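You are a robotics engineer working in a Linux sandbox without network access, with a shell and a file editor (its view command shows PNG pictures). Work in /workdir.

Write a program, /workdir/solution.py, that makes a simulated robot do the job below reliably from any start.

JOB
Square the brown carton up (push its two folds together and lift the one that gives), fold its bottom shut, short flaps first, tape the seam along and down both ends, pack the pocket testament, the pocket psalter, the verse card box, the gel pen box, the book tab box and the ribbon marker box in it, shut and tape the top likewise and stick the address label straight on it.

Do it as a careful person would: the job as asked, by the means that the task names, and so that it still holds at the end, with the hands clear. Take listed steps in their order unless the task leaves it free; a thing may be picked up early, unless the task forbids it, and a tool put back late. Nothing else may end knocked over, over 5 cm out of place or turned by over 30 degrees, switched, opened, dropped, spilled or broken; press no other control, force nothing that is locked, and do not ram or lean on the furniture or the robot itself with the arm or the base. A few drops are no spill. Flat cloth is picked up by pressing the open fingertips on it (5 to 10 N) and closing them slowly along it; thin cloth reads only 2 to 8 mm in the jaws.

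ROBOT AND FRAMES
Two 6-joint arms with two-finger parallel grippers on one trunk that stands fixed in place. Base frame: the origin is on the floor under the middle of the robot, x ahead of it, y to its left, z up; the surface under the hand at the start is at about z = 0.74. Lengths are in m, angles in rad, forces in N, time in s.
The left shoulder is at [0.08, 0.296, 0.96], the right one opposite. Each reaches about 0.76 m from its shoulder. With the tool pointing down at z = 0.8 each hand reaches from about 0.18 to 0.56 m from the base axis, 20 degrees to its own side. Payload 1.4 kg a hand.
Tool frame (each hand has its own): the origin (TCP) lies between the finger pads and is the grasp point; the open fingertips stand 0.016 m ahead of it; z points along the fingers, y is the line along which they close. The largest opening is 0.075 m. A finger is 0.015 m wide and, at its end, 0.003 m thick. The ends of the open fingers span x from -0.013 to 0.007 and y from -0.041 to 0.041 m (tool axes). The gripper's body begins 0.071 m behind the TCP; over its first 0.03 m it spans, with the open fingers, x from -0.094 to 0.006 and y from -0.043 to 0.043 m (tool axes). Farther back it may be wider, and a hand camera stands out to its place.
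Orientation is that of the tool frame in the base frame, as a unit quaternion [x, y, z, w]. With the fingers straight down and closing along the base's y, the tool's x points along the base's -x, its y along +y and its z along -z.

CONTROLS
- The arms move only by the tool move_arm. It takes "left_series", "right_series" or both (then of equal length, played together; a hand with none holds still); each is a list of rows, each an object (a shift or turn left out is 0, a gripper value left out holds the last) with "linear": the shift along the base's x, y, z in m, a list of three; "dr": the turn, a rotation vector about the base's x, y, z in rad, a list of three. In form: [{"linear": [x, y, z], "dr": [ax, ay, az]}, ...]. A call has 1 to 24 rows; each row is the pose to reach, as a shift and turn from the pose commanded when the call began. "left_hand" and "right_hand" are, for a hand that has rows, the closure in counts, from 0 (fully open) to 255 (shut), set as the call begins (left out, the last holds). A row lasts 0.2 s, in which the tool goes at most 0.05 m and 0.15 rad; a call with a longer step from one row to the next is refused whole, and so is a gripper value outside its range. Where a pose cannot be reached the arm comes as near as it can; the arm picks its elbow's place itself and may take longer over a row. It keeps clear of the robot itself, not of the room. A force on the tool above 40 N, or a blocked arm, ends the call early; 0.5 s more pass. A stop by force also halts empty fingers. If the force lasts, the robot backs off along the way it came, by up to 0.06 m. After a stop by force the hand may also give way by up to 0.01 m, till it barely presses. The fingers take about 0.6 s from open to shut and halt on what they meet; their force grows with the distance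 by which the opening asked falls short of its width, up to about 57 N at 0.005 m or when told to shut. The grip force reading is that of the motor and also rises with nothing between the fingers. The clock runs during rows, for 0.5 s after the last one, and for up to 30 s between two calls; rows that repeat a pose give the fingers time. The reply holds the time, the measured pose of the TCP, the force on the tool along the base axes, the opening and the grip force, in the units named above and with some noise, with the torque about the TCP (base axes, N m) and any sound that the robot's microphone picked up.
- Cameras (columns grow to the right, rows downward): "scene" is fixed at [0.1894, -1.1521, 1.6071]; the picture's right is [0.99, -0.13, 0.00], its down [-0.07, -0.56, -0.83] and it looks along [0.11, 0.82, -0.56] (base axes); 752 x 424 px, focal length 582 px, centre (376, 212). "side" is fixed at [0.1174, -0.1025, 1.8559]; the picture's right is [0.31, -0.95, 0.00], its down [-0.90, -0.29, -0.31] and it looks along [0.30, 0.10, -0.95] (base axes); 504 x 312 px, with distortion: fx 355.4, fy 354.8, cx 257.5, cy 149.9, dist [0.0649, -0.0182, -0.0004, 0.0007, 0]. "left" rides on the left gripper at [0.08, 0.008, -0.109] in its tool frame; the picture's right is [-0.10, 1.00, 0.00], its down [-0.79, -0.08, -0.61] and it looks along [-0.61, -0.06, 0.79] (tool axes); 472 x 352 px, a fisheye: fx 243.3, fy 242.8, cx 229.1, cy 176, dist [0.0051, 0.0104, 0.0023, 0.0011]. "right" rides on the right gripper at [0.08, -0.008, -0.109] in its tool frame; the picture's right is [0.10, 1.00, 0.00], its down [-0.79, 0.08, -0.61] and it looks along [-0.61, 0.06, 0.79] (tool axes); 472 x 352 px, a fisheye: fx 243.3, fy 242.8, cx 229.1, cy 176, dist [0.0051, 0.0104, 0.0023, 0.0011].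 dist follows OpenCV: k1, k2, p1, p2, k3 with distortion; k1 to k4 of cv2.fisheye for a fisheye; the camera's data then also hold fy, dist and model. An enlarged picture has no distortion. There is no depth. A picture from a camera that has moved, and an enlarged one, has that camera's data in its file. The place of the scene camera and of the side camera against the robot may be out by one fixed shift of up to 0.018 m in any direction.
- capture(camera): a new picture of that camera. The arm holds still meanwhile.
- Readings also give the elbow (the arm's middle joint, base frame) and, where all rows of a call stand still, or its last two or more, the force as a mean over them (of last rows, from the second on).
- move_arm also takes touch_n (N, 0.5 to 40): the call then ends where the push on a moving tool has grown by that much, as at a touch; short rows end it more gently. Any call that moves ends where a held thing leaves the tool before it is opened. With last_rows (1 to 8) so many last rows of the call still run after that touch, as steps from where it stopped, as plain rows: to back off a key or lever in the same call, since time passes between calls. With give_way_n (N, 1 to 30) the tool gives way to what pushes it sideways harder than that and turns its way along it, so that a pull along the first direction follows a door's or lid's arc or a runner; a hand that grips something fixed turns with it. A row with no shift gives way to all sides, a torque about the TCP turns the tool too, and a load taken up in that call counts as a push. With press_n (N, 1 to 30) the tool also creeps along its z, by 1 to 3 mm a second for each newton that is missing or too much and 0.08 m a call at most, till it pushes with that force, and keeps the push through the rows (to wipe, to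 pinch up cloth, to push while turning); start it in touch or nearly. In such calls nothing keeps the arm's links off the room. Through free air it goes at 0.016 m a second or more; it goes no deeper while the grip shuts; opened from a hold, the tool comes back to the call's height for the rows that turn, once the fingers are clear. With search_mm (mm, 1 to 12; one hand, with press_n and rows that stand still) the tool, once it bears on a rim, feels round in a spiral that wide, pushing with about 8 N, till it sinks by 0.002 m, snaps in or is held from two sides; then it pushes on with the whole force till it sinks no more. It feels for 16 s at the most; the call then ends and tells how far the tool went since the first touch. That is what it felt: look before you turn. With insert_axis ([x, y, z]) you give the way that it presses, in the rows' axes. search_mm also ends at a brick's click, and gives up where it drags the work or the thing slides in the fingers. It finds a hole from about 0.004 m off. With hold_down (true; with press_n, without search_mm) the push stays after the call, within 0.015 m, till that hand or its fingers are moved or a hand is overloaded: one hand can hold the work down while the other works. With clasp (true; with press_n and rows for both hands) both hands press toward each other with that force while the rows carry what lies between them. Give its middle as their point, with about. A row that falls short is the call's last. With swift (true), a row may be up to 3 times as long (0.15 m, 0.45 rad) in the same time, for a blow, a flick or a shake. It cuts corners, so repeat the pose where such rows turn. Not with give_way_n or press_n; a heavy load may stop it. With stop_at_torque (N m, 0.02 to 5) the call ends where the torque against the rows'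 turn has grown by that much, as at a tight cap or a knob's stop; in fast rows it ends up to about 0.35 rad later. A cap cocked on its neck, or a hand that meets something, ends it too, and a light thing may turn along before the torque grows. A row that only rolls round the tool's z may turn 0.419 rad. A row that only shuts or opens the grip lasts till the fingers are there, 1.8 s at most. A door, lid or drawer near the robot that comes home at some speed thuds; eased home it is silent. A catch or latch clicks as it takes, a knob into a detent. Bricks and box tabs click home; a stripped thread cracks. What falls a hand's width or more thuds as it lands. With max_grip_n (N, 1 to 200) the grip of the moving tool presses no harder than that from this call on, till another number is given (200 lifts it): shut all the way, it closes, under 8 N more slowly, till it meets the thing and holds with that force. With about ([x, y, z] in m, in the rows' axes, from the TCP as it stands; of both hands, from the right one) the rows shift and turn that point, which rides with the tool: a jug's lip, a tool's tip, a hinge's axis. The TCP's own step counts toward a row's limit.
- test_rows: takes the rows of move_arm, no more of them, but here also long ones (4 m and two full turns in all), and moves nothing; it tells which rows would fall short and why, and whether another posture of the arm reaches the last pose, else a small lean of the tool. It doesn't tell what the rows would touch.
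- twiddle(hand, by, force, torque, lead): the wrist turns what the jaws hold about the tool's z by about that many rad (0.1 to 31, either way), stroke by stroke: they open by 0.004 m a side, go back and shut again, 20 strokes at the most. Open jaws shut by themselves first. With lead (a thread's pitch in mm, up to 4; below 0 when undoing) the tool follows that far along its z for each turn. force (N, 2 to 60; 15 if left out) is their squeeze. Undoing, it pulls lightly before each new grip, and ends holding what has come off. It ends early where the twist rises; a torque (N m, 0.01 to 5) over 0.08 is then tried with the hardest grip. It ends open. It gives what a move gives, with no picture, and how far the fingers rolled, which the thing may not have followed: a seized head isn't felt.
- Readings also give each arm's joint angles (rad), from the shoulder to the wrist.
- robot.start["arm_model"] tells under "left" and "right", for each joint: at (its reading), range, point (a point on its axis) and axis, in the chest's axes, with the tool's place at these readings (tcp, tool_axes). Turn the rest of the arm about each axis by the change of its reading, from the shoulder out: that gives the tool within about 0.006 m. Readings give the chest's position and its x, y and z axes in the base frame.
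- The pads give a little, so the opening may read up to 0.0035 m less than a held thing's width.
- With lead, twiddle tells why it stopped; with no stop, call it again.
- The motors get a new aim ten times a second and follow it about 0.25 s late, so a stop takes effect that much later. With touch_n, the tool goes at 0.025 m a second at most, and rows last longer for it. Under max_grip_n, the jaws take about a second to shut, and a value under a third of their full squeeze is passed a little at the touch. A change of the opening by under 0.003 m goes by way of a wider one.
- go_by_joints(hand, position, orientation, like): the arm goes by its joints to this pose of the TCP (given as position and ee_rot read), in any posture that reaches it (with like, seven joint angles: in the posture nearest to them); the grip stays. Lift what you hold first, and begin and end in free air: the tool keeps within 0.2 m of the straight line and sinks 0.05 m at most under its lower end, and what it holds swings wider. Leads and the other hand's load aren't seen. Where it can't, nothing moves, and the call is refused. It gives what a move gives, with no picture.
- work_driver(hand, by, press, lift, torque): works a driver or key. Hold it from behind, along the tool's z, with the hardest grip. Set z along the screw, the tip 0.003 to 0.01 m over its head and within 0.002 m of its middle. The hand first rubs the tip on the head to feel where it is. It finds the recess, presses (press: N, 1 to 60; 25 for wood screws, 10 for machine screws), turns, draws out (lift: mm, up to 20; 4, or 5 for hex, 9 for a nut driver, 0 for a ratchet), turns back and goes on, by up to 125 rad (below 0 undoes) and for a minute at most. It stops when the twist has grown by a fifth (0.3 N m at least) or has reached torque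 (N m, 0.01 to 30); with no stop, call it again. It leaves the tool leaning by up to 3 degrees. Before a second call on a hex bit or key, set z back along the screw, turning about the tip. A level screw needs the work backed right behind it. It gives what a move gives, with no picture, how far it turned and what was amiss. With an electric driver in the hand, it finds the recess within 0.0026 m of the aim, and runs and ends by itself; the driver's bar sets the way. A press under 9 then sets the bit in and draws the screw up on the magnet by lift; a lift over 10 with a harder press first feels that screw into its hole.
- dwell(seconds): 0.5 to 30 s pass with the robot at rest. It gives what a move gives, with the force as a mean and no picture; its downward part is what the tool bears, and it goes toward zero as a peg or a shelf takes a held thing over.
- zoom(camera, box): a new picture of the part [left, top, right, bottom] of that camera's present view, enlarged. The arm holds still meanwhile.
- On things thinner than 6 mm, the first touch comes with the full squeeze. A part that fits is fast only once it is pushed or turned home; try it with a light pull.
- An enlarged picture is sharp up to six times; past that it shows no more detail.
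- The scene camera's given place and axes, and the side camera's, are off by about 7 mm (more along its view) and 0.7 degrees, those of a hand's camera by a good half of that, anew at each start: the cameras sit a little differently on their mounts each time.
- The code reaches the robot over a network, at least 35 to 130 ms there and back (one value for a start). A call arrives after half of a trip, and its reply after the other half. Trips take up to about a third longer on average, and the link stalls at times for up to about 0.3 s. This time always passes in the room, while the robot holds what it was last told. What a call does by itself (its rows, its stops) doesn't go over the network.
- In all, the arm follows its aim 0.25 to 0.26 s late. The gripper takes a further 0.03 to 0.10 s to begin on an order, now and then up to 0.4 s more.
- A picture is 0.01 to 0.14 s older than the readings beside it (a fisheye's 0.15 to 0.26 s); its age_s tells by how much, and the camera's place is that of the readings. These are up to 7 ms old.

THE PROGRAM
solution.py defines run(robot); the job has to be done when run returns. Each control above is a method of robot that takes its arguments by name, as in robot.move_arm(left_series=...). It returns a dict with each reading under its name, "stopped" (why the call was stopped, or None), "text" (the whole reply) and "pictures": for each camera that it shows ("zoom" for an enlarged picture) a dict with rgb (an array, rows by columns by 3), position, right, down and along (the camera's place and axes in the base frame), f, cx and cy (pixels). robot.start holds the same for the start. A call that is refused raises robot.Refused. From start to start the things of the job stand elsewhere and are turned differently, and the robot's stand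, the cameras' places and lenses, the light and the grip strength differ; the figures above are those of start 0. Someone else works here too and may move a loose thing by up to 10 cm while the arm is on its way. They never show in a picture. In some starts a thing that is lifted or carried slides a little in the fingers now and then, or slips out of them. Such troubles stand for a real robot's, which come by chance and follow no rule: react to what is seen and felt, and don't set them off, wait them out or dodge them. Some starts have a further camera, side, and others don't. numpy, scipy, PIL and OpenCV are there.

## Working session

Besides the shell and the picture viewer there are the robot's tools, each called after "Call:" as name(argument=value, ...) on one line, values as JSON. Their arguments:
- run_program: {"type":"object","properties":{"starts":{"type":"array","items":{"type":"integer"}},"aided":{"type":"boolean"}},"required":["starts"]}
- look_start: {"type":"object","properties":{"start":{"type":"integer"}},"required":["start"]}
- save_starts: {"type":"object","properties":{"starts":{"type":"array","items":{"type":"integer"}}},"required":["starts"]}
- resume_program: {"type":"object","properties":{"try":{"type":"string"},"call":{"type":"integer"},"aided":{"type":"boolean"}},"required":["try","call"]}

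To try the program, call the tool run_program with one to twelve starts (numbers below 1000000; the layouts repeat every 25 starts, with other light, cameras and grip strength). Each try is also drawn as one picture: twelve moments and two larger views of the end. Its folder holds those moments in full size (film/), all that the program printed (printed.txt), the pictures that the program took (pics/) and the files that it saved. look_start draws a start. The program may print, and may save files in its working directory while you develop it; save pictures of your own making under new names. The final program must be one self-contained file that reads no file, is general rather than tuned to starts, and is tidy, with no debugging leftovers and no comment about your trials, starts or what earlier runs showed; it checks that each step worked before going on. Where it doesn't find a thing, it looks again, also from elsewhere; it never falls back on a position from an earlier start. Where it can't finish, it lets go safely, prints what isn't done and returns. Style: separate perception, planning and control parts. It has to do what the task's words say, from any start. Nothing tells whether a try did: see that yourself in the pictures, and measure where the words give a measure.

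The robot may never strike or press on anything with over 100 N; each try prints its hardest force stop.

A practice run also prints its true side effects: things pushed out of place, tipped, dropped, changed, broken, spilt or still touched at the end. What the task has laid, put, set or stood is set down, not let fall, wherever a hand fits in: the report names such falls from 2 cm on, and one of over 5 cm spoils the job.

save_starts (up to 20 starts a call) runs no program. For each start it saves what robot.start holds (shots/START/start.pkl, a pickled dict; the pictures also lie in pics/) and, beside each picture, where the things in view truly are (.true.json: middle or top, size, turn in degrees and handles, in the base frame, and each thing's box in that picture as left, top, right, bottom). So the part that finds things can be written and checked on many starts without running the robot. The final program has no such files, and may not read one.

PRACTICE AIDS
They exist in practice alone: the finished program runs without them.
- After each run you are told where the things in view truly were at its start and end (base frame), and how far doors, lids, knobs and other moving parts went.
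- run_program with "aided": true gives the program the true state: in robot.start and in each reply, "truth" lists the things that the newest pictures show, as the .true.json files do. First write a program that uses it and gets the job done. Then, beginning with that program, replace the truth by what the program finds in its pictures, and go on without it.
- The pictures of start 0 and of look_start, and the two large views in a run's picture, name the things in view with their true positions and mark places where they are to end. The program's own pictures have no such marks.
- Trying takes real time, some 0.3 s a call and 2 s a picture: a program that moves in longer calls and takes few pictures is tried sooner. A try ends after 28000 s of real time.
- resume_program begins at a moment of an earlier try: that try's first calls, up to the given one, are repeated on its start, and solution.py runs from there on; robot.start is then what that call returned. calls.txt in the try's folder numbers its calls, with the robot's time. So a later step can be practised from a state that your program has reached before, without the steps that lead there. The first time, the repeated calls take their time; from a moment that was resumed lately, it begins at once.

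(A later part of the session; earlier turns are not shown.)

```bash
cd /workdir && ls && wc -l src/*.py && cat tools/sol && cat dev/rig.py
```

```text
bak
dev
pics
runs
shots
solution.py
src
start0
tools
view
    30 src/00_head.py
   124 src/10_geometry.py
   142 src/20_arm.py
   185 src/30_things.py
   153 src/40_perception.py
   262 src/42_fitting.py
   217 src/45_scout.py
   205 src/50_planning.py
   304 src/52_plan_carton.py
   191 src/54_plan_tape.py
   193 src/56_plan_goods.py
   142 src/60_control.py
   386 src/70_job.py
  2534 total
#!/bin/bash
# sol 'args': writes a dev solution.py and rebuilds
/workdir/tools/build; printf "import sys; sys.path.insert(0,'/workdir/dev')\nimport rig\ndef run(robot): rig.run(robot,$1)\n" > /workdir/solution.py
"""dev wrapper: call counting, snapshots, logging, truth-backed perception"""
import sys;sys.path.insert(0,'/workdir/dev')
import sol,pickle,glob,time,traceback
from sol import *
from fake import explain,fmt
class Proxy:
    def __init__(s,robot,n=0):
        s.r=robot;s.n=n;s.start=robot.start;s.Refused=robot.Refused;s.truth={};s.seen={};s.note(robot.start)
        if 'left_position' not in s.start: s.start=s.dwell(seconds=.5)
    def note(s,r):
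        if r.get('truth'): s.seen={t['name']:t for t in r['truth']};s.truth.update(s.seen)
    def __getattr__(s,k):
        def f(**kw):
            r=getattr(s.r,k)(**kw);s.n+=1;s.note(r);return r
        return f
    def state(s,only=None):
        o=[]
        for n,t in sorted(s.seen.items()):
            if 'now' in t:
                if min(abs(t['now']),abs(t['now']-90))>2.5 and 'back wall' not in n and 'right wall' not in n:o.append(''.join(a[0] for a in n.split()[2:4])+f"={t['now']:.0f}")
            elif n in('brown carton',only) or (n=='address label' and len(JOB[0].world.packed)==6 and JOB[0].world.hold is None) or (n=='red tape gun' and JOB[0].world.hold is None):o.append(f"{n.split()[-1]}{t['centre']} y{t['yaw']} t{t['tilt']}")
        return ' '.join(o)
NAMES={};OPT=dict(shots=(),verbose=True)
_tune=Planner.tune
def tune(self,build,*a,**k):
    t=time.time();p=_tune(self,build,*a,**k);n=build.__qualname__.split('.')[0][5:]
    for key,m in p.moves.items(): m.label=f'{n}.{key}'
    if (p.room<.9 or (n!='look' and OPT['verbose'])) and not (n=='pick' and (a==(0,) or p.room<-1)): print(f' plan {n} {p.room:.2f} {time.time()-t:.1f}s',fmt(p.values),explain(self,p.moves,min(.9,p.room+.1)))
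    return p
Planner.tune=tune
def roller(c):
    j=JOB[0]
    if j.world.hold is None:return ' TIP'+''.join(str(np.round(place(inverse(j.world.carton.mouth),[place(c.tool(h),[TIP])[0]])[0]*1e3).astype(int)) for h in HANDS) if OPT.get('tips') else ''
    G=c.tool('right')@inverse(gun_grip(*j.world.hold));M=inverse(j.world.carton.mouth)@G;t=c.robot.seen.get('red tape gun')
    return f" ROLL{np.round(origin(M)*1e3).astype(int)} t{np.degrees(np.arctan2(M[1,0],-M[2,0])):.0f}"+(f" d{np.round((origin(j.S@shift(t['centre']))-origin(G@at(-.1415,.0505)))*1e3).astype(int)}T{t['tilt']}" if t and hasattr(j,'S') else '')
_play=Control.play;_follow=Control.follow;LABS=[]
def play(self,*moves,**o):
    LABS[:]=[getattr(m,'label',None) for m in moves];self.heard=[];_play(self,*moves,**o)
def follow(self,m,o):
    lab=LABS.pop(0);self.ROWS=OPT.get('trace',{}).get(lab,24);n=len(self.heard)
    try:_follow(self,m,o)
    finally:
        if (lab or o or self.heard[n:]) and OPT['verbose']:
            s=''
            for h in m.paths:
                e=origin(self.tool(h))-origin(path(m.paths[h])[-1]);s+=f" {h[0]}:e{np.round(e*1e3).astype(int)} F{np.round(self.reply[h+'_ft_force']).astype(int)}"+(f" w={self.width(h)}" if o else '')
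            print(f"  #{self.robot.n} {lab}{s}{roller(self)}",''.join(h[0] for h in self.heard[n:]).upper(),'|',self.robot.state(OPT.get('item')))
    if lab in OPT.get('hand_shots',()): JOB[0].hands(lab)
    if lab in OPT['shots']: JOB[0].shot(lab)
    if lab in OPT.get('side_shots',()): JOB[0].shot(lab,cam='side')
Control.play=play;Control.follow=follow
_of=Move.of
def of(m,h):
    n=_of(m,h)
    if hasattr(m,'label'):n.label=m.label
    return n
Move.of=of
_send=Control.send
def send(self,rows,o):
    try:_send(self,rows,o)
    finally:self.heard+=[x for l in self.reply['text'].splitlines() if l.startswith('heard:') for x in l[6:].replace(',',' ').split()]
    if self.ROWS<24:
        print('     .',*[f"{h[0]}:e{np.round((origin(self.reading(h))-origin(rows[h][-1]))*1e3).astype(int)} F{np.round(self.reply[h+'_ft_force']).astype(int)}"+(f" q{np.degrees(self.reply[h+'_joint angles']).round().astype(int) if 0 else np.degrees(Arm(h).solve(self.reading(h))[0]).round().astype(int)} dq{np.degrees(Arm(h).solve(self.reading(h))[0]-Arm(h).solve(rows[h][-1])[0])[3:].round().astype(int)}" if OPT.get('joints') else '') for h in rows],roller(self),''.join(h[0] for h in self.heard).upper(),self.robot.state(OPT.get('item')))
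        if OPT.get('film')=='hands':JOB[0].hands('t')
        elif OPT.get('film'):JOB[0].shot('t')
Control.send=send
JOB=[None]
def err(A,B,m=360):return '%d,%d,%d'%(*((origin(A)-origin(B))[:2]*1e3).round(),round((heading(A)-heading(B)+m/2)%m-m/2))
def true_carton(T,tumbles):
    t=T['brown carton'];g=on_table(*t['centre'][:2],(t['yaw']+180)%180-90)@at([0,1,0,-1][tumbles]*HALF_WIDTH)
    f=lambda e:tuple(T.get(f'brown carton {w} {e} flap',{}).get('now',-1) for w in('front','left','back','right'))
    return Carton(getattr(JOB[0],'S',np.eye(4))@g,tumbles,T['brown carton left wall']['now'],f('bottom'),f('top'))
def cs(c):return f"t{c.tumbles} w{c.wall:.0f}"+(' '+'/'.join('%.0f'%a for a in c.upper_flaps) if c.tumbles%2 else '')
Q=[]
def spy(name,show):
    f=getattr(sol,name)
    def g(*a,**k):r=f(*a,**k);Q.append(show(r));return r
    setattr(sol,name,g)
spy('refine',lambda r:'%.2f'%r[1]+('@%.0f'%(1e3*norm(r[0])) if len(r[0])==2 else ''));spy('calibrate',lambda r:'%d views min %.2f med %.2f'%(len(r[2]),r[2].min(),np.median(r[2])));spy('taped_shares',lambda r:fmt({k[0]:v for k,v in r.items()}))
class Eyes(Scout):
    pics=[];depth=0
    def glance(s,h,X,r):
        c=s.cameras[h];p=s.control.zoom(h,c.box(s.world,X,r));s.pics.append(dict(pic=p,cam=pickle.dumps(c),world=pickle.dumps(s.world)));return c.view(s.world,p)
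    def compare(s,name,a,r):
        w=s.world;R=s.control.robot;T=R.truth;j=JOB[0]
        if name=='calibrate':
            if not w.carton:return
            if T:j.S=np.eye(4);j.S=w.carton.ground@inverse(true_carton(T,0).ground)
            return err(w.carton.ground,np.eye(4))+' J '+str(np.degrees([a.errors[3:6] for a in w.arms.values()]).round().astype(int).ravel())
        S=getattr(j,'S',np.eye(4));P=lambda n,yaw=90:S@shift(T[n]['centre'])@Rz(T[n]['yaw']+yaw)
        if name=='find_carton':
            o=f"{err(w.carton.ground,np.eye(4))} {cs(w.carton)}"
            if T:
                t=T['brown carton'];k=[c.tumbles for c in a or[w.carton] if (abs(t['tilt']-90)<30)==c.tumbles%2];c=true_carton(T,(k or[w.carton.tumbles])[0]);o+=f" true {err(w.carton.ground,c.ground)} {cs(c)}"
                if OPT.get('lean') and(r is None or c.tumbles!=w.carton.tumbles or norm(origin(c.ground)-origin(w.carton.ground))>.008 or abs(c.wall-w.carton.wall)>6 or c.tumbles%2 and np.abs(np.subtract(c.upper_flaps,w.carton.upper_flaps)).max()>25):
                    w.carton=c;o+=' LEANED'
            return o
        if name=='find_gun':return 'tilt %.0f/%s home '%(np.degrees(np.arccos(min(1,w.gun[2,2]))),T.get('red tape gun',{}).get('tilt'))+err(w.gun,w.gun if w.gun_home is None else w.gun_home)+(' true '+err(w.gun,P('red tape gun',0)@at(.1415,-.0505)) if 'red tape gun' in T else '')
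        if name=='find_hold':
            G=s.control.tool('right')@inverse(gun_grip(*w.hold));t=R.seen.get('red tape gun')
            return '%.0f %.0f %.0f'%tuple(w.hold*(1,1e3,1e3))+(f" true {((origin(G@at(-.1415,.0505))-origin(P('red tape gun')))*1e3).round()} tilt {np.degrees(np.arccos(abs(G[2,2]))):.0f}/{t['tilt']} yaw {heading(G):.0f}/{t['yaw']}" if t else '')
        if name=='find_label':return err(w.feeder,P('address label')) if 'address label' in T else ''
        if name=='overview':return ' '.join(err(g,P(n),180) for n,g in w.items.items() if n in T)
        if name=='find_item':OPT['item']=a[0];return err(w.items[a[0]],np.eye(4),180)+(' true '+err(w.items[a[0]],P(a[0]),180) if a[0] in T else '')
        if name=='find_packed':return str(r)+(' '+err(w.packed[a[0]],Rz(90),180)+(' true '+err(w.carton.ground@w.packed[a[0]],P(a[0]),180) if a[0] in T else '') if r else '')
        if name=='sights':return str(r)+(' true '+err(w.items[a[0]],P(a[0]),180) if a[0] in T else '')
        if name=='label_on_carton':return None if r is None else err(inverse(w.carton.mouth)@r,Rz(90))
        if name=='find_pinch':return str(a[0][0].round())+' -> '+str(None if r is None else (r*(1,1e3,1e3)).round(1))
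        return r
def logged(name):
    def g(s,*a,**k):
        r=e=None;t=time.process_time();n=len(s.pics);before=pickle.dumps(s.world);del Q[:]
        try:r=getattr(Scout,name)(s,*a,**k)
        except Setback as x:e=x
        R=s.control.robot;o=s.compare(name,a,r);j=JOB[0]
        print(f'  {"?" if e else "*"}{R.n} {name} {o} q',*Q,f'{time.process_time()-t:.0f}s');del Q[:]
        if s.pics[n:]:pickle.dump(dict(pics=s.pics[n:],args=a,truth=R.truth,S=getattr(j,'S',None),before=before,after=pickle.dumps(s.world),reply={k:v for k,v in s.control.reply.items() if k!='pictures'}),open(f'see_{R.n:04d}_{name}.pkl','wb'))
        del s.pics[n:]
        if OPT.get('lean'):
            if name in('stayed','sees_packed'):return True
            if name=='bare_parts':return set()
            if name=='find_carton' and e:return []
        if e:raise e
        return r
    setattr(Eyes,name,g)
for n in('calibrate','stayed','find_carton','bare_parts','find_gun','find_hold','find_label','find_pinch','label_on_carton','overview','find_item','sights','find_packed'):logged(n)
class Dev(Job):
    k=0
    def __init__(s,robot):sol.Scout=lambda c:0;Job.__init__(s,robot);s.scout=Eyes.__new__(Eyes);s.scout.control,s.scout.world=s.control,s.world
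    def hands(s,name):
        s.k+=1;cv2.imwrite(f'v{s.k:02d}_{name}.png',np.vstack([s.control.robot.capture(camera=h)['pictures'][h]['rgb'] for h in HANDS])[:,:,::-1])
    def shot(s,name,X=None,r=.25,cam=None):
        cam=cam or OPT.get('cam','scene');R=s.control.robot
        if cam=='side' and 'side' not in OPT: OPT['side']=R.capture(camera='side')['pictures']['side']
        p=s.scene_data if cam=='scene' else OPT['side'];H,W=p['rgb'].shape[:2];X=origin(s.world.carton.mouth) if X is None else X
        c=(X-p['position'])@np.c_[p['right'],p['down'],p['along']];u=np.array([p['cx'],p['cy']])+p['f']*c[:2]/c[2];r=r*p['f']/c[2]
        z=R.zoom(camera=cam,box=[int(max(0,u[0]-r)),int(max(0,u[1]-r*.8)),int(min(W-1,u[0]+r)),int(min(H-1,u[1]+r*.8))])['pictures']['zoom']
        s.k+=1;cv2.imwrite(f'v{s.k:02d}_{name}.png'.replace(' ',''),z['rgb'][:,:,::-1]);return z
_withdraw=Control.withdraw
def withdraw(c):
    if c.world.carton:JOB[0].shot(f'setback{c.robot.n}',r=.4)
    _withdraw(c)
Control.withdraw=withdraw
def run(robot,src=None,step=0,upto=99,tries=None,**opt):
    OPT.update(opt);R=Proxy(robot);sys.stdout=open('log.txt','w',buffering=1)
    job=JOB[0]=Dev(R)
    if tries:Dev.TRIES=tries
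    if src:
        n,truth,job.scout.cameras,st=pickle.load(open(glob.glob(f'/workdir/runs/{src}/snap{step:02d}.pkl')[0],'rb'))
        R.n+=n;R.truth={**truth,**R.truth} if R.truth else {};job.world.__dict__.update(st.pop('world').__dict__);job.__dict__.update(st);job.k=0
    else: job.scene_data=robot.start['pictures']['scene'];Scout.__init__(job.scout,job.control)
    S=job.steps()
    for i in range(step,len(S)+1):
        pickle.dump((R.n,R.truth,job.scout.cameras,{k:v for k,v in job.__dict__.items() if k not in('control','scout','views')}),open(f'snap{i:02d}.pkl','wb'))
        print(f"== step {i} call {R.n} {job.control.reply['time']:.0f}s cpu {time.process_time():.0f}",S[i][0] if i<len(S) else 'end')
        if i>upto or i==len(S):
            if OPT.get('end'):job.shot('end',cam=OPT['end'])
            break
        try:
            if not job.attempt(*S[i]):print('FAIL gave up');job.give_up();break
        except Exception: print('FAIL',[f'{f.name}:{f.lineno}' for f in traceback.extract_tb(sys.exc_info()[2])][1:],repr(sys.exc_info()[1]));break
    return job
```

```bash
cd /workdir && tools/bak pre089 && sed -i 's/    pics=\[\];depth=0/    pics=[];depth=0;unsettled=()/' dev/rig.py && cat src/60_control.py src/70_job.py
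```

```text
# ======================================================================================
# Control
# ======================================================================================

class Control:
    """Plays moves on the robot and keeps the latest readings."""

    ROWS = 24
    LEAST_ROOM = -0.7       # the covering balls are this much more cautious than need be

    def __init__(self, robot, world):
        self.robot, self.world = robot, world
        self.reply = robot.start
        self.sounds = ""
        for hand in HANDS:
            world.aim[hand] = self.reading(hand)

    def reading(self, hand):
        return tool_reading(self.reply, hand)

    def tool(self, hand):
        """Where the tool truly is, as far as the readings tell."""
        return self.world.arms[hand].true(self.reading(hand))

    def width(self, hand):
        return self.reply[f"{hand}_gripper_width"]

    def wait(self, seconds):
        self.reply = self.robot.dwell(seconds=seconds)

    def zoom(self, hand, box):
        self.wait(0.5)      # pictures lag behind the readings
        return self.robot.zoom(camera=hand, box=box)["pictures"]["zoom"]

    def play(self, *moves, **options):
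        """Play moves one after the other; a stop or a row that falls short is a setback.

        A hand's moves are shifted to where it last felt the surface that it presses on; the shift
        fades when it leaves the surface.
        """
        trim = dict.fromkeys(HANDS, vec())
        for move in moves:
            trim.update({hand: trim[hand] / 2 for hand in move.paths if hand not in move.feel})
            self.follow(replace(move, paths={h: shift(trim[h]) @ poses for h, poses in move.paths.items()}), options)
            for hand, contact in move.feel.items():
                if contact:
                    off = place(self.tool(hand), [contact.point])[0] - contact.spot
                    require(abs(off @ contact.normal) < contact.slack, f"the {hand} hand has missed its contact")
                    trim[hand] = trim[hand] + (off - trim[hand]) @ contact.normal * contact.normal

    def follow(self, move, options):
        arms, aim = self.world.arms, self.world.aim
        spin = min(0.13, 0.04 + 3 * move.step)
        true = subdivide({hand: path(self.world.tool(hand), poses)
                          for hand, poses in move.paths.items()}, move.step, spin)
        rows = subdivide({hand: path(aim[hand], arms[hand].reading(poses[1:]))
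                          for hand, poses in true.items()}, 0.048, 0.145)
        rows = {hand: path(poses[1:], *[poses[-1]] * move.rest) for hand, poses in rows.items()}
        self.world.opening.update(move.opening)
        closures = {f"{hand}_hand": int(round(255 * (1 - opening / FULL_OPENING)))
                    for hand, opening in move.opening.items()}
        for first in range(0, max(map(len, rows.values())), self.ROWS):
            batch = {hand: poses[first:first + self.ROWS] for hand, poses in rows.items()}
            self.send(batch, {**closures, **options})

    def send(self, rows, options):
        series = {}
        for hand, poses in rows.items():
            steps = zip(*difference(self.world.aim[hand], poses))
            series[f"{hand}_series"] = [{"linear": move.tolist(), "dr": spin.tolist()}
                                        for move, spin in steps]
        try:
            self.reply = self.robot.move_arm(**series, **options)
        except self.robot.Refused as refusal:
            raise Setback(refusal) from refusal
        lines = self.reply["text"].splitlines()
        self.sounds += "".join(line for line in lines if line.startswith("heard:"))
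        trouble = self.reply["stopped"] or next((line for line in lines if "out of reach" in line), None)
        for hand, poses in rows.items():
            self.world.aim[hand] = self.reading(hand) if trouble else poses[-1]
        if trouble:
            raise Setback(trouble)

    def grip(self, hand, force=200):
        """Shut the fingers with at most that force; gives the width of what they hold."""
        still = Move({hand: self.world.tool(hand)}, rest=5, opening={hand: 0.0})
        self.play(still, max_grip_n=force)
        self.world.opening[hand] = self.width(hand)
        return self.width(hand)

    def grasp(self, hand, force, width):
        """Grip a thing of that width; if it is missed, open again."""
        if abs(self.grip(hand, force) - width) > 0.006:
            self.release(hand, min(width + 0.03, FULL_OPENING))
            raise Setback("the fingers have missed")

    def release(self, hand, opening):
        self.world.load.pop(hand, None)
        self.play(Move({hand: self.world.tool(hand)}, rest=2, opening={hand: opening}), max_grip_n=200)

    def go(self, move):
        """Bring the hands to the poses of a move, one after the other, through free air."""
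        waiting = list(move.paths)
        for rounds_left in (1, 0):
            for hand in list(waiting):
                own = move.of(hand)
                way = Planner(self.world).route(hand, path(own.paths[hand])[0], own.opening.get(hand, 0))
                if way is not None:
                    self.play(Move({hand: way}, 0.048, opening=own.opening))
                    waiting.remove(hand)
            require(not waiting or (rounds_left and len(waiting) < len(move.paths)), "a hand has no free way")

    def begin(self, plan):
        """Go to the start of a manoeuvre; gives its other moves."""
        require(plan.room > self.LEAST_ROOM, "there is no room for the hands")
        moves = dict(plan.moves)
        self.go(moves.pop("hover"))
        return moves

    def stand_back(self, *hands):
        for hand in hands or HANDS:
            self.begin(plan_stand_back(self.world, hand))

    def withdraw(self):
        """After a setback, draw each hand that is near something back and up."""
        for hand in HANDS:
            tool = self.world.tool(hand)
            if Planner(self.world).clearance(hand) < 0.03:
                back = tool @ at(z=0 if hand in self.world.load else -0.03)
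                with suppress(Setback):
                    self.play(Move({hand: at(z=[0.01, 0.07]) @ back}, 0.015))
            self.renew_aim(hand)

    def renew_aim(self, hand):
        """Rows count from the commanded pose, which is not known after a stop; so command it outright."""
        aim = self.world.aim[hand]
        try:
            self.reply = self.robot.go_by_joints(
                hand=hand, position=origin(aim).tolist(), like=list(self.reply[f"{hand}_joint angles"]),
                orientation=Rotation.from_matrix(aim[:3, :3]).as_quat().tolist())
        except self.robot.Refused:
            self.world.aim[hand] = self.reading(hand)
# ======================================================================================
# The job
# ======================================================================================

SWIVEL_GRIP = 12        # so light that the gun's handle turns between the pads
LIGHT_GRIP = 20


class Job:
    """The steps of the job. Each does what is left of it, so that it can be tried again."""

    TRIES = 6
    TIDY = "put the tape gun back"      # the one step without which the others can go on

    def __init__(self, robot):
        self.world = World()
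        self.control = Control(robot, self.world)
        self.scout = Scout(self.control)
        self.setbacks = 0               # in the present step
        self.views = []                 # of the carton, after the latest work on it
        self.bare = set()               # the parts of the upper end that still need tape
        self.item = None                # the name of the item that is being packed
        self.item_grip = None           # the left tool in the frame of the item that it holds
        self.pinch = None               # the arguments of label_grip, while the label is held
        self.way_back = None            # the moves that lead to where the held thing belongs

    def steps(self):
        goods = [("pack the goods", self.pack)] * len(ITEMS)
        tidy = (self.TIDY, self.return_gun)
        return [("find the things", self.scout.survey), ("square the carton", self.square),
                ("stand it bottom up", partial(self.tumble, 1)), ("fold the bottom", self.fold),
                ("tape the bottom", self.tape), tidy, ("stand it upright", partial(self.tumble, 3)), *goods,
                ("fold the top", self.fold), ("tape the top", self.tape), tidy,
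                ("lay the label on", self.lay_label), ("press the label on", self.press_label)]

    def attempt(self, name, step):
        """Whether the step has worked, at once or after some setbacks."""
        for self.setbacks in range(self.TRIES):
            try:
                if self.scout.unsettled:
                    self.scout.find_carton()
                step()
                return True
            except Setback as setback:
                print(f"{name}: {setback}")
                self.recover()
        return False

    def recover(self):
        """After a setback, note what has slipped out of the fingers, and get clear."""
        world, control = self.world, self.control
        control.wait(1)
        for hand in [hand for hand in world.load if control.width(hand) < 0.01 and self.pinch is None]:
            x, y, _ = place(control.tool(hand), all_corners(world.load[hand])).mean(0)
            self.way_back = None
            if hand == "left":
                world.items[self.item], self.item_grip = on_table(x, y), None
            else:
                world.gun = on_table(x, y, heading(world.gun_home)) @ at(0.14, -0.05, GUN_HALF_WIDTH)
                world.hold = None
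            with suppress(Setback):
                control.release(hand, FULL_OPENING)
        if world.hold is not None:
            with suppress(Setback):
                control.grip("right")
        control.withdraw()

    def approach(self, find, planner, solids):
        """Go to a manoeuvre's start, anew if the thing was moved meanwhile; gives plan and moves."""
        plan = planner(self.world)
        moves = self.control.begin(plan)
        if not self.scout.stayed(solids, plan.moves["hover"].paths):
            find()
            plan = planner(self.world)
            moves = self.control.begin(plan)
        return plan, moves

    def put_back(self):
        """Set the held thing down where it belongs."""
        over, down = self.way_back
        self.control.go(over)
        self.control.play(down)
        self.control.release(*down.paths, min(self.control.width(*down.paths) + 0.025, FULL_OPENING))
        self.way_back = None
        self.control.play(over)

    def give_up(self):
        """Put down what the hands hold, and take them away."""
        if self.world.hold is not None:
            self.attempt(self.TIDY, self.return_gun)
        if self.way_back:
            self.attempt("set down what is held", lambda: self.way_back and self.put_back())
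        if self.world.carton:
            with suppress(Setback):
                self.control.stand_back()

    # ---- the carton ----

    def approach_carton(self, planner):
        return self.approach(self.scout.find_carton, planner, self.world.carton.solids())

    @contextmanager
    def watching(self, wanted, *others):
        """Whatever comes of the work on the carton, see afterwards in which state it is."""
        before = self.world.carton
        try:
            yield
            self.world.carton = wanted
        except Setback as setback:
            print(setback)
            self.recover()
        self.views = self.scout.find_carton(wanted, before, *others)

    def square(self):
        world, control = self.world, self.control
        if world.carton.wall < 12:
            _, moves = self.approach_carton(partial(plan_crack, squeeze=min(19 + 3 * self.setbacks, 27)))
            with self.watching(replace(world.carton, wall=23)):
                control.play(*moves.values())
            require(world.carton.wall >= 12, "the fold has not given")
        plan, moves = self.approach_carton(plan_raise)
        ground = on_table(origin(world.carton.ground)[0], plan.values["y"])
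        with self.watching(Carton(ground, wall=85), Carton(ground, wall=55)):
            control.play(*moves.values())
        require(world.carton.wall > 77, "the walls have sprung back")

    def carry(self, tumbles):
        world = self.world
        plan, moves = self.approach_carton(partial(plan_carry, tumbles=tumbles))
        wanted = replace(world.carton, ground=destination(plan), tumbles=world.carton.tumbles + tumbles, wall=90)
        skewed = [replace(state, ground=state.ground @ Rz(skew), wall=90 - skew)
                  for state in (wanted, world.carton) for skew in (-22, 22) if state.loose]
        with self.watching(wanted, *skewed):
            self.control.play(*moves.values())
        require(world.carton.tumbles == wanted.tumbles, "the carton has not turned")

    def tumble(self, tumbles):
        world = self.world
        if world.carton.tumbles == 0 and world.carton.wall < 77:
            if abs(heading(world.carton.ground)) > 25:
                self.carry(0)
            self.square()
        while world.carton.tumbles < tumbles:
            self.carry(1)
        for _ in range(3):
            skew = 90 - world.carton.wall
            if abs(skew) < 5 or not world.carton.loose:
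                return
            plan, moves = self.approach_carton(partial(plan_true_up, overshoot=np.clip(1.5 * skew, -15, 20)))
            with self.watching(replace(world.carton, ground=destination(plan), wall=90)):
                self.control.play(*moves.values())
        require(abs(90 - world.carton.wall) < 7, "the carton is out of square")

    def seat(self):
        """Bring the carton back to the work place if it has wandered off."""
        if not self.world.load and not at_work_place(self.world):
            self.carry(0)

    def fold(self):
        world, control = self.world, self.control
        self.seat()
        long_flaps_up = max(world.carton.upper_flaps[:2]) < 25
        moves = self.approach_carton(plan_short_flaps)[1] if long_flaps_up else {}
        unpin = moves.pop("unpin", None)
        states = [world.carton.with_upper_flaps(near, far, 86, 86) for near in (ROOF, 0) for far in (ROOF, 0)]
        with self.watching(*states):
            control.play(*moves.values())
            world.carton = states[-1]
            hover, *moves = plan_long_flaps(world).moves.values()
            if unpin:
                control.go(hover.of("left"))
                control.play(*(replace(move.of("left"), rest=0) for move in moves[:3]), unpin)
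                control.go(hover.of("right"))
                control.play(*(move.of("right") for move in moves[:3]), *moves[3:])
            else:
                control.go(hover)
                control.play(*moves)
        require(min(world.carton.upper_flaps) > 25, "a flap still stands up")
        self.bare = {"left end", "seam", "right end"}

    # ---- the tape ----

    def tape(self):
        world, scout = self.world, self.scout
        if self.bare and world.hold is None:
            if not self.gun_is_home():
                self.fetch_gun()
            self.seat()
            self.take_gun()
        if "right end" in self.bare or (self.bare and not self.flaps_are_held()):
            self.lay(plan_tack)
            self.bare.discard("right end")
        if self.bare:
            self.lay(plan_strip)
            self.bare = scout.bare_parts(self.views)
        if not self.bare:
            if world.hold is not None:
                self.put_gun()
            views = scout.find_carton()
            views.append(scout.look("right", origin(world.carton.mouth @ at(y=-END_WALL)), 0.12, 0.3, 58, 42))
            self.bare = scout.bare_parts(views) - {"left end"}
        require(not self.bare, f"no tape is seen on: {', '.join(self.bare)}")

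    def gun_is_home(self):
        if self.world.gun is None:
            return False
        offset = inverse(self.world.gun_home @ shift(GUN_BALANCE)) @ self.world.gun @ shift(GUN_BALANCE)
        return norm(origin(offset)) < 0.035 and abs(heading(offset)) < 20 and offset[2, 2] > cos(15)

    def return_gun(self):
        if self.world.hold is not None:
            self.put_gun()
        if not self.gun_is_home():
            self.fetch_gun()
        require(self.gun_is_home(), "the tape gun is not in its place")

    def fetch_gun(self):
        world, control, scout = self.world, self.control, self.scout
        if "right" not in world.load:
            scout.find_gun()
            if self.gun_is_home():
                return
            _, moves = self.approach(scout.find_gun, plan_fetch_gun, gun_solids(world.gun))
            control.play(moves["lower"])
            control.grasp("right", 200, GUN_HANDLE_THICKNESS)
            world.load["right"], world.gun = gun_solids(inverse(world.tool("right")) @ world.gun), None
            self.way_back = moves["over"], moves["land"]
            control.play(moves["lift"])
        try:
            self.put_back()
        finally:
            world.gun = None if self.way_back else world.gun_home
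        scout.find_gun()

    def take_gun(self):
        world, control, scout = self.world, self.control, self.scout
        left_at_home = self.gun_is_home()
        scout.find_gun()
        _, moves = self.approach(scout.find_gun, plan_take_gun, gun_solids(world.gun))
        if left_at_home and not self.gun_is_home():
            world.gun_home = world.gun      # someone else has given it a new place
        control.play(moves["lower"])
        control.grasp("right", SWIVEL_GRIP, GUN_HANDLE_THICKNESS)
        world.hold_gun((work_pitch(world) - 4, 0, 0))
        control.play(moves["swivel"])
        control.grip("right")
        control.play(moves["lift"])

    def lay(self, planner):
        world, control = self.world, self.control
        self.scout.find_hold()
        control.stand_back("right")
        plan, moves = self.approach_carton(planner)
        states = [world.carton.with_upper_flaps(near, far, 90, 90)
                  for near, far in ((90, 90), (90, 75), (75, 90), (75, 75), (ROOF + 5, ROOF + 5))]
        with self.watching(*states):
            control.play(moves.pop("hold"))
            world.carton, control.sounds = states[0], ""
            control.go(moves["near"])
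            control.play(*moves.values(), plan.moves["hover"])
            require("rip" in control.sounds, "no tape has come off the roll")
            control.play(*control.begin(plan_strip_end(world)).values())
        require(world.hold is not None, "the tape gun has slipped out of the hand")
        require(self.flaps_are_held(), "the tape does not hold the flaps")

    def flaps_are_held(self):
        return min(self.world.carton.upper_flaps[:2]) > 85

    def put_gun(self):
        world, control = self.world, self.control
        with suppress(Setback):
            self.scout.find_hold()
            control.stand_back("left")
        moves = control.begin(plan_put_gun(world))
        control.play(moves["land"])
        control.grip("right", SWIVEL_GRIP)
        control.play(moves["swivel"])
        control.release("right", 0.05)
        world.gun, world.hold = world.gun_home, None
        control.play(moves["free"])
        self.scout.find_gun()

    # ---- the goods and the label ----

    def pack(self):
        world, control, scout = self.world, self.control, self.scout
        if self.item is None:
            self.seat()
            self.item = next_item(world)
        elif self.item_grip is None:
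            scout.find_carton()
            scout.find_packed(self.item)
        name = self.item
        if name not in world.packed:
            if self.item_grip is None:
                self.draw_near(name)
                self.pick(name)
            plan, berth = plan_stow(world, name, self.item_grip)
            moves = control.begin(plan)
            control.play(moves["enter"], moves["land"])
            control.release("left", moves["free"].opening["left"])
            self.item_grip = self.way_back = None
            world.items[name] = world.carton.ground @ at(y=0.25)        # until it is seen inside
            control.play(moves["free"])
            require(scout.find_packed(name, berth), f"the {name} is not to be seen in the carton")
            scout.find_carton()
        self.item = None

    def draw_near(self, name):
        world, control = self.world, self.control
        self.scout.find_item(name)
        for _ in range(4):
            if within_reach(world, name):
                return
            goal = drag_goal(world, name)
            require(goal is not None, f"there is no way to bring the {name} within reach")
            control.play(*control.begin(plan_drag(world, name, goal)).values())
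            world.items[name] = goal
            self.scout.find_item(name)

    def pick(self, name):
        world, control = self.world, self.control
        control.begin(plan_pick(world, name))
        require(self.scout.sights(name), f"the {name} is no longer where it was")
        plan = plan_pick(world, name)
        over, down = Move(plan.moves["hover"].paths), control.begin(plan)["lower"]
        control.play(down)
        control.grasp("left", LIGHT_GRIP, ITEMS[name][1])
        self.item_grip, self.way_back = item_grip(name, plan.values["pitch"], 0), (over, down)
        del world.items[name]
        world.load["left"] = item_solids(name, inverse(self.item_grip))
        control.play(over)

    def lay_label(self):
        world, control, scout = self.world, self.control, self.scout
        if self.pinch is None:
            if self.setbacks and scout.label_on_carton() is not None:
                return
            self.seat()
            self.peel_label()
        pinch = scout.find_pinch(self.pinch)
        if pinch is None:
            scout.find_label()
            self.pinch = self.way_back = None
            control.release("right", FULL_OPENING)
            raise Setback("the label has stayed on its feeder")
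        self.pinch, world.load["right"] = pinch, label_solids(inverse(label_grip(*pinch)))
        lay, pin, *let_go = control.begin(plan_label(world, pinch)).values()
        control.play(lay, pin)
        self.pinch = self.way_back = None
        del world.load["right"]
        control.play(*let_go)

    def peel_label(self):
        world, control, scout = self.world, self.control, self.scout
        scout.find_label()
        plan, moves = self.approach(scout.find_label, plan_peel, label_solids(world.feeder))
        control.play(moves["enter"])
        control.grip("right", LIGHT_GRIP)
        self.pinch = np.array([plan.values["yaw"], 0, 0])
        self.way_back = (Move({"right": at(z=0.1) @ world.tool("right")}), Move({"right": world.tool("right")}, 0.01))
        world.load["right"] = label_solids(inverse(label_grip(*self.pinch)))
        control.play(moves["peel"])

    def press_label(self):
        world, control, scout = self.world, self.control, self.scout
        label = scout.label_on_carton()
        require(label is not None, "the label is not to be seen on the carton")
        control.play(*control.begin(plan_dab(world, label)).values())
        label = scout.label_on_carton()
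        scout.find_carton()
        require(label is not None, "the label has not stayed on the carton")
        require(abs(heading(inverse(world.carton.mouth @ Rz(90)) @ label)) < 8, "the label lies askew")


def run(robot):
    job, undone = Job(robot), []
    for name, step in job.steps():
        if set(undone) - {job.TIDY} or job.world.load or not job.attempt(name, step):
            undone.append(name)
    if not undone:
        print("The carton is packed, taped and labelled.")
        return
    job.give_up()
    print("Not done: " + "; ".join(dict.fromkeys(undone)))
    print("Not packed: " + (", ".join(name for name in ITEMS if name not in job.world.packed) or "nothing"))
```

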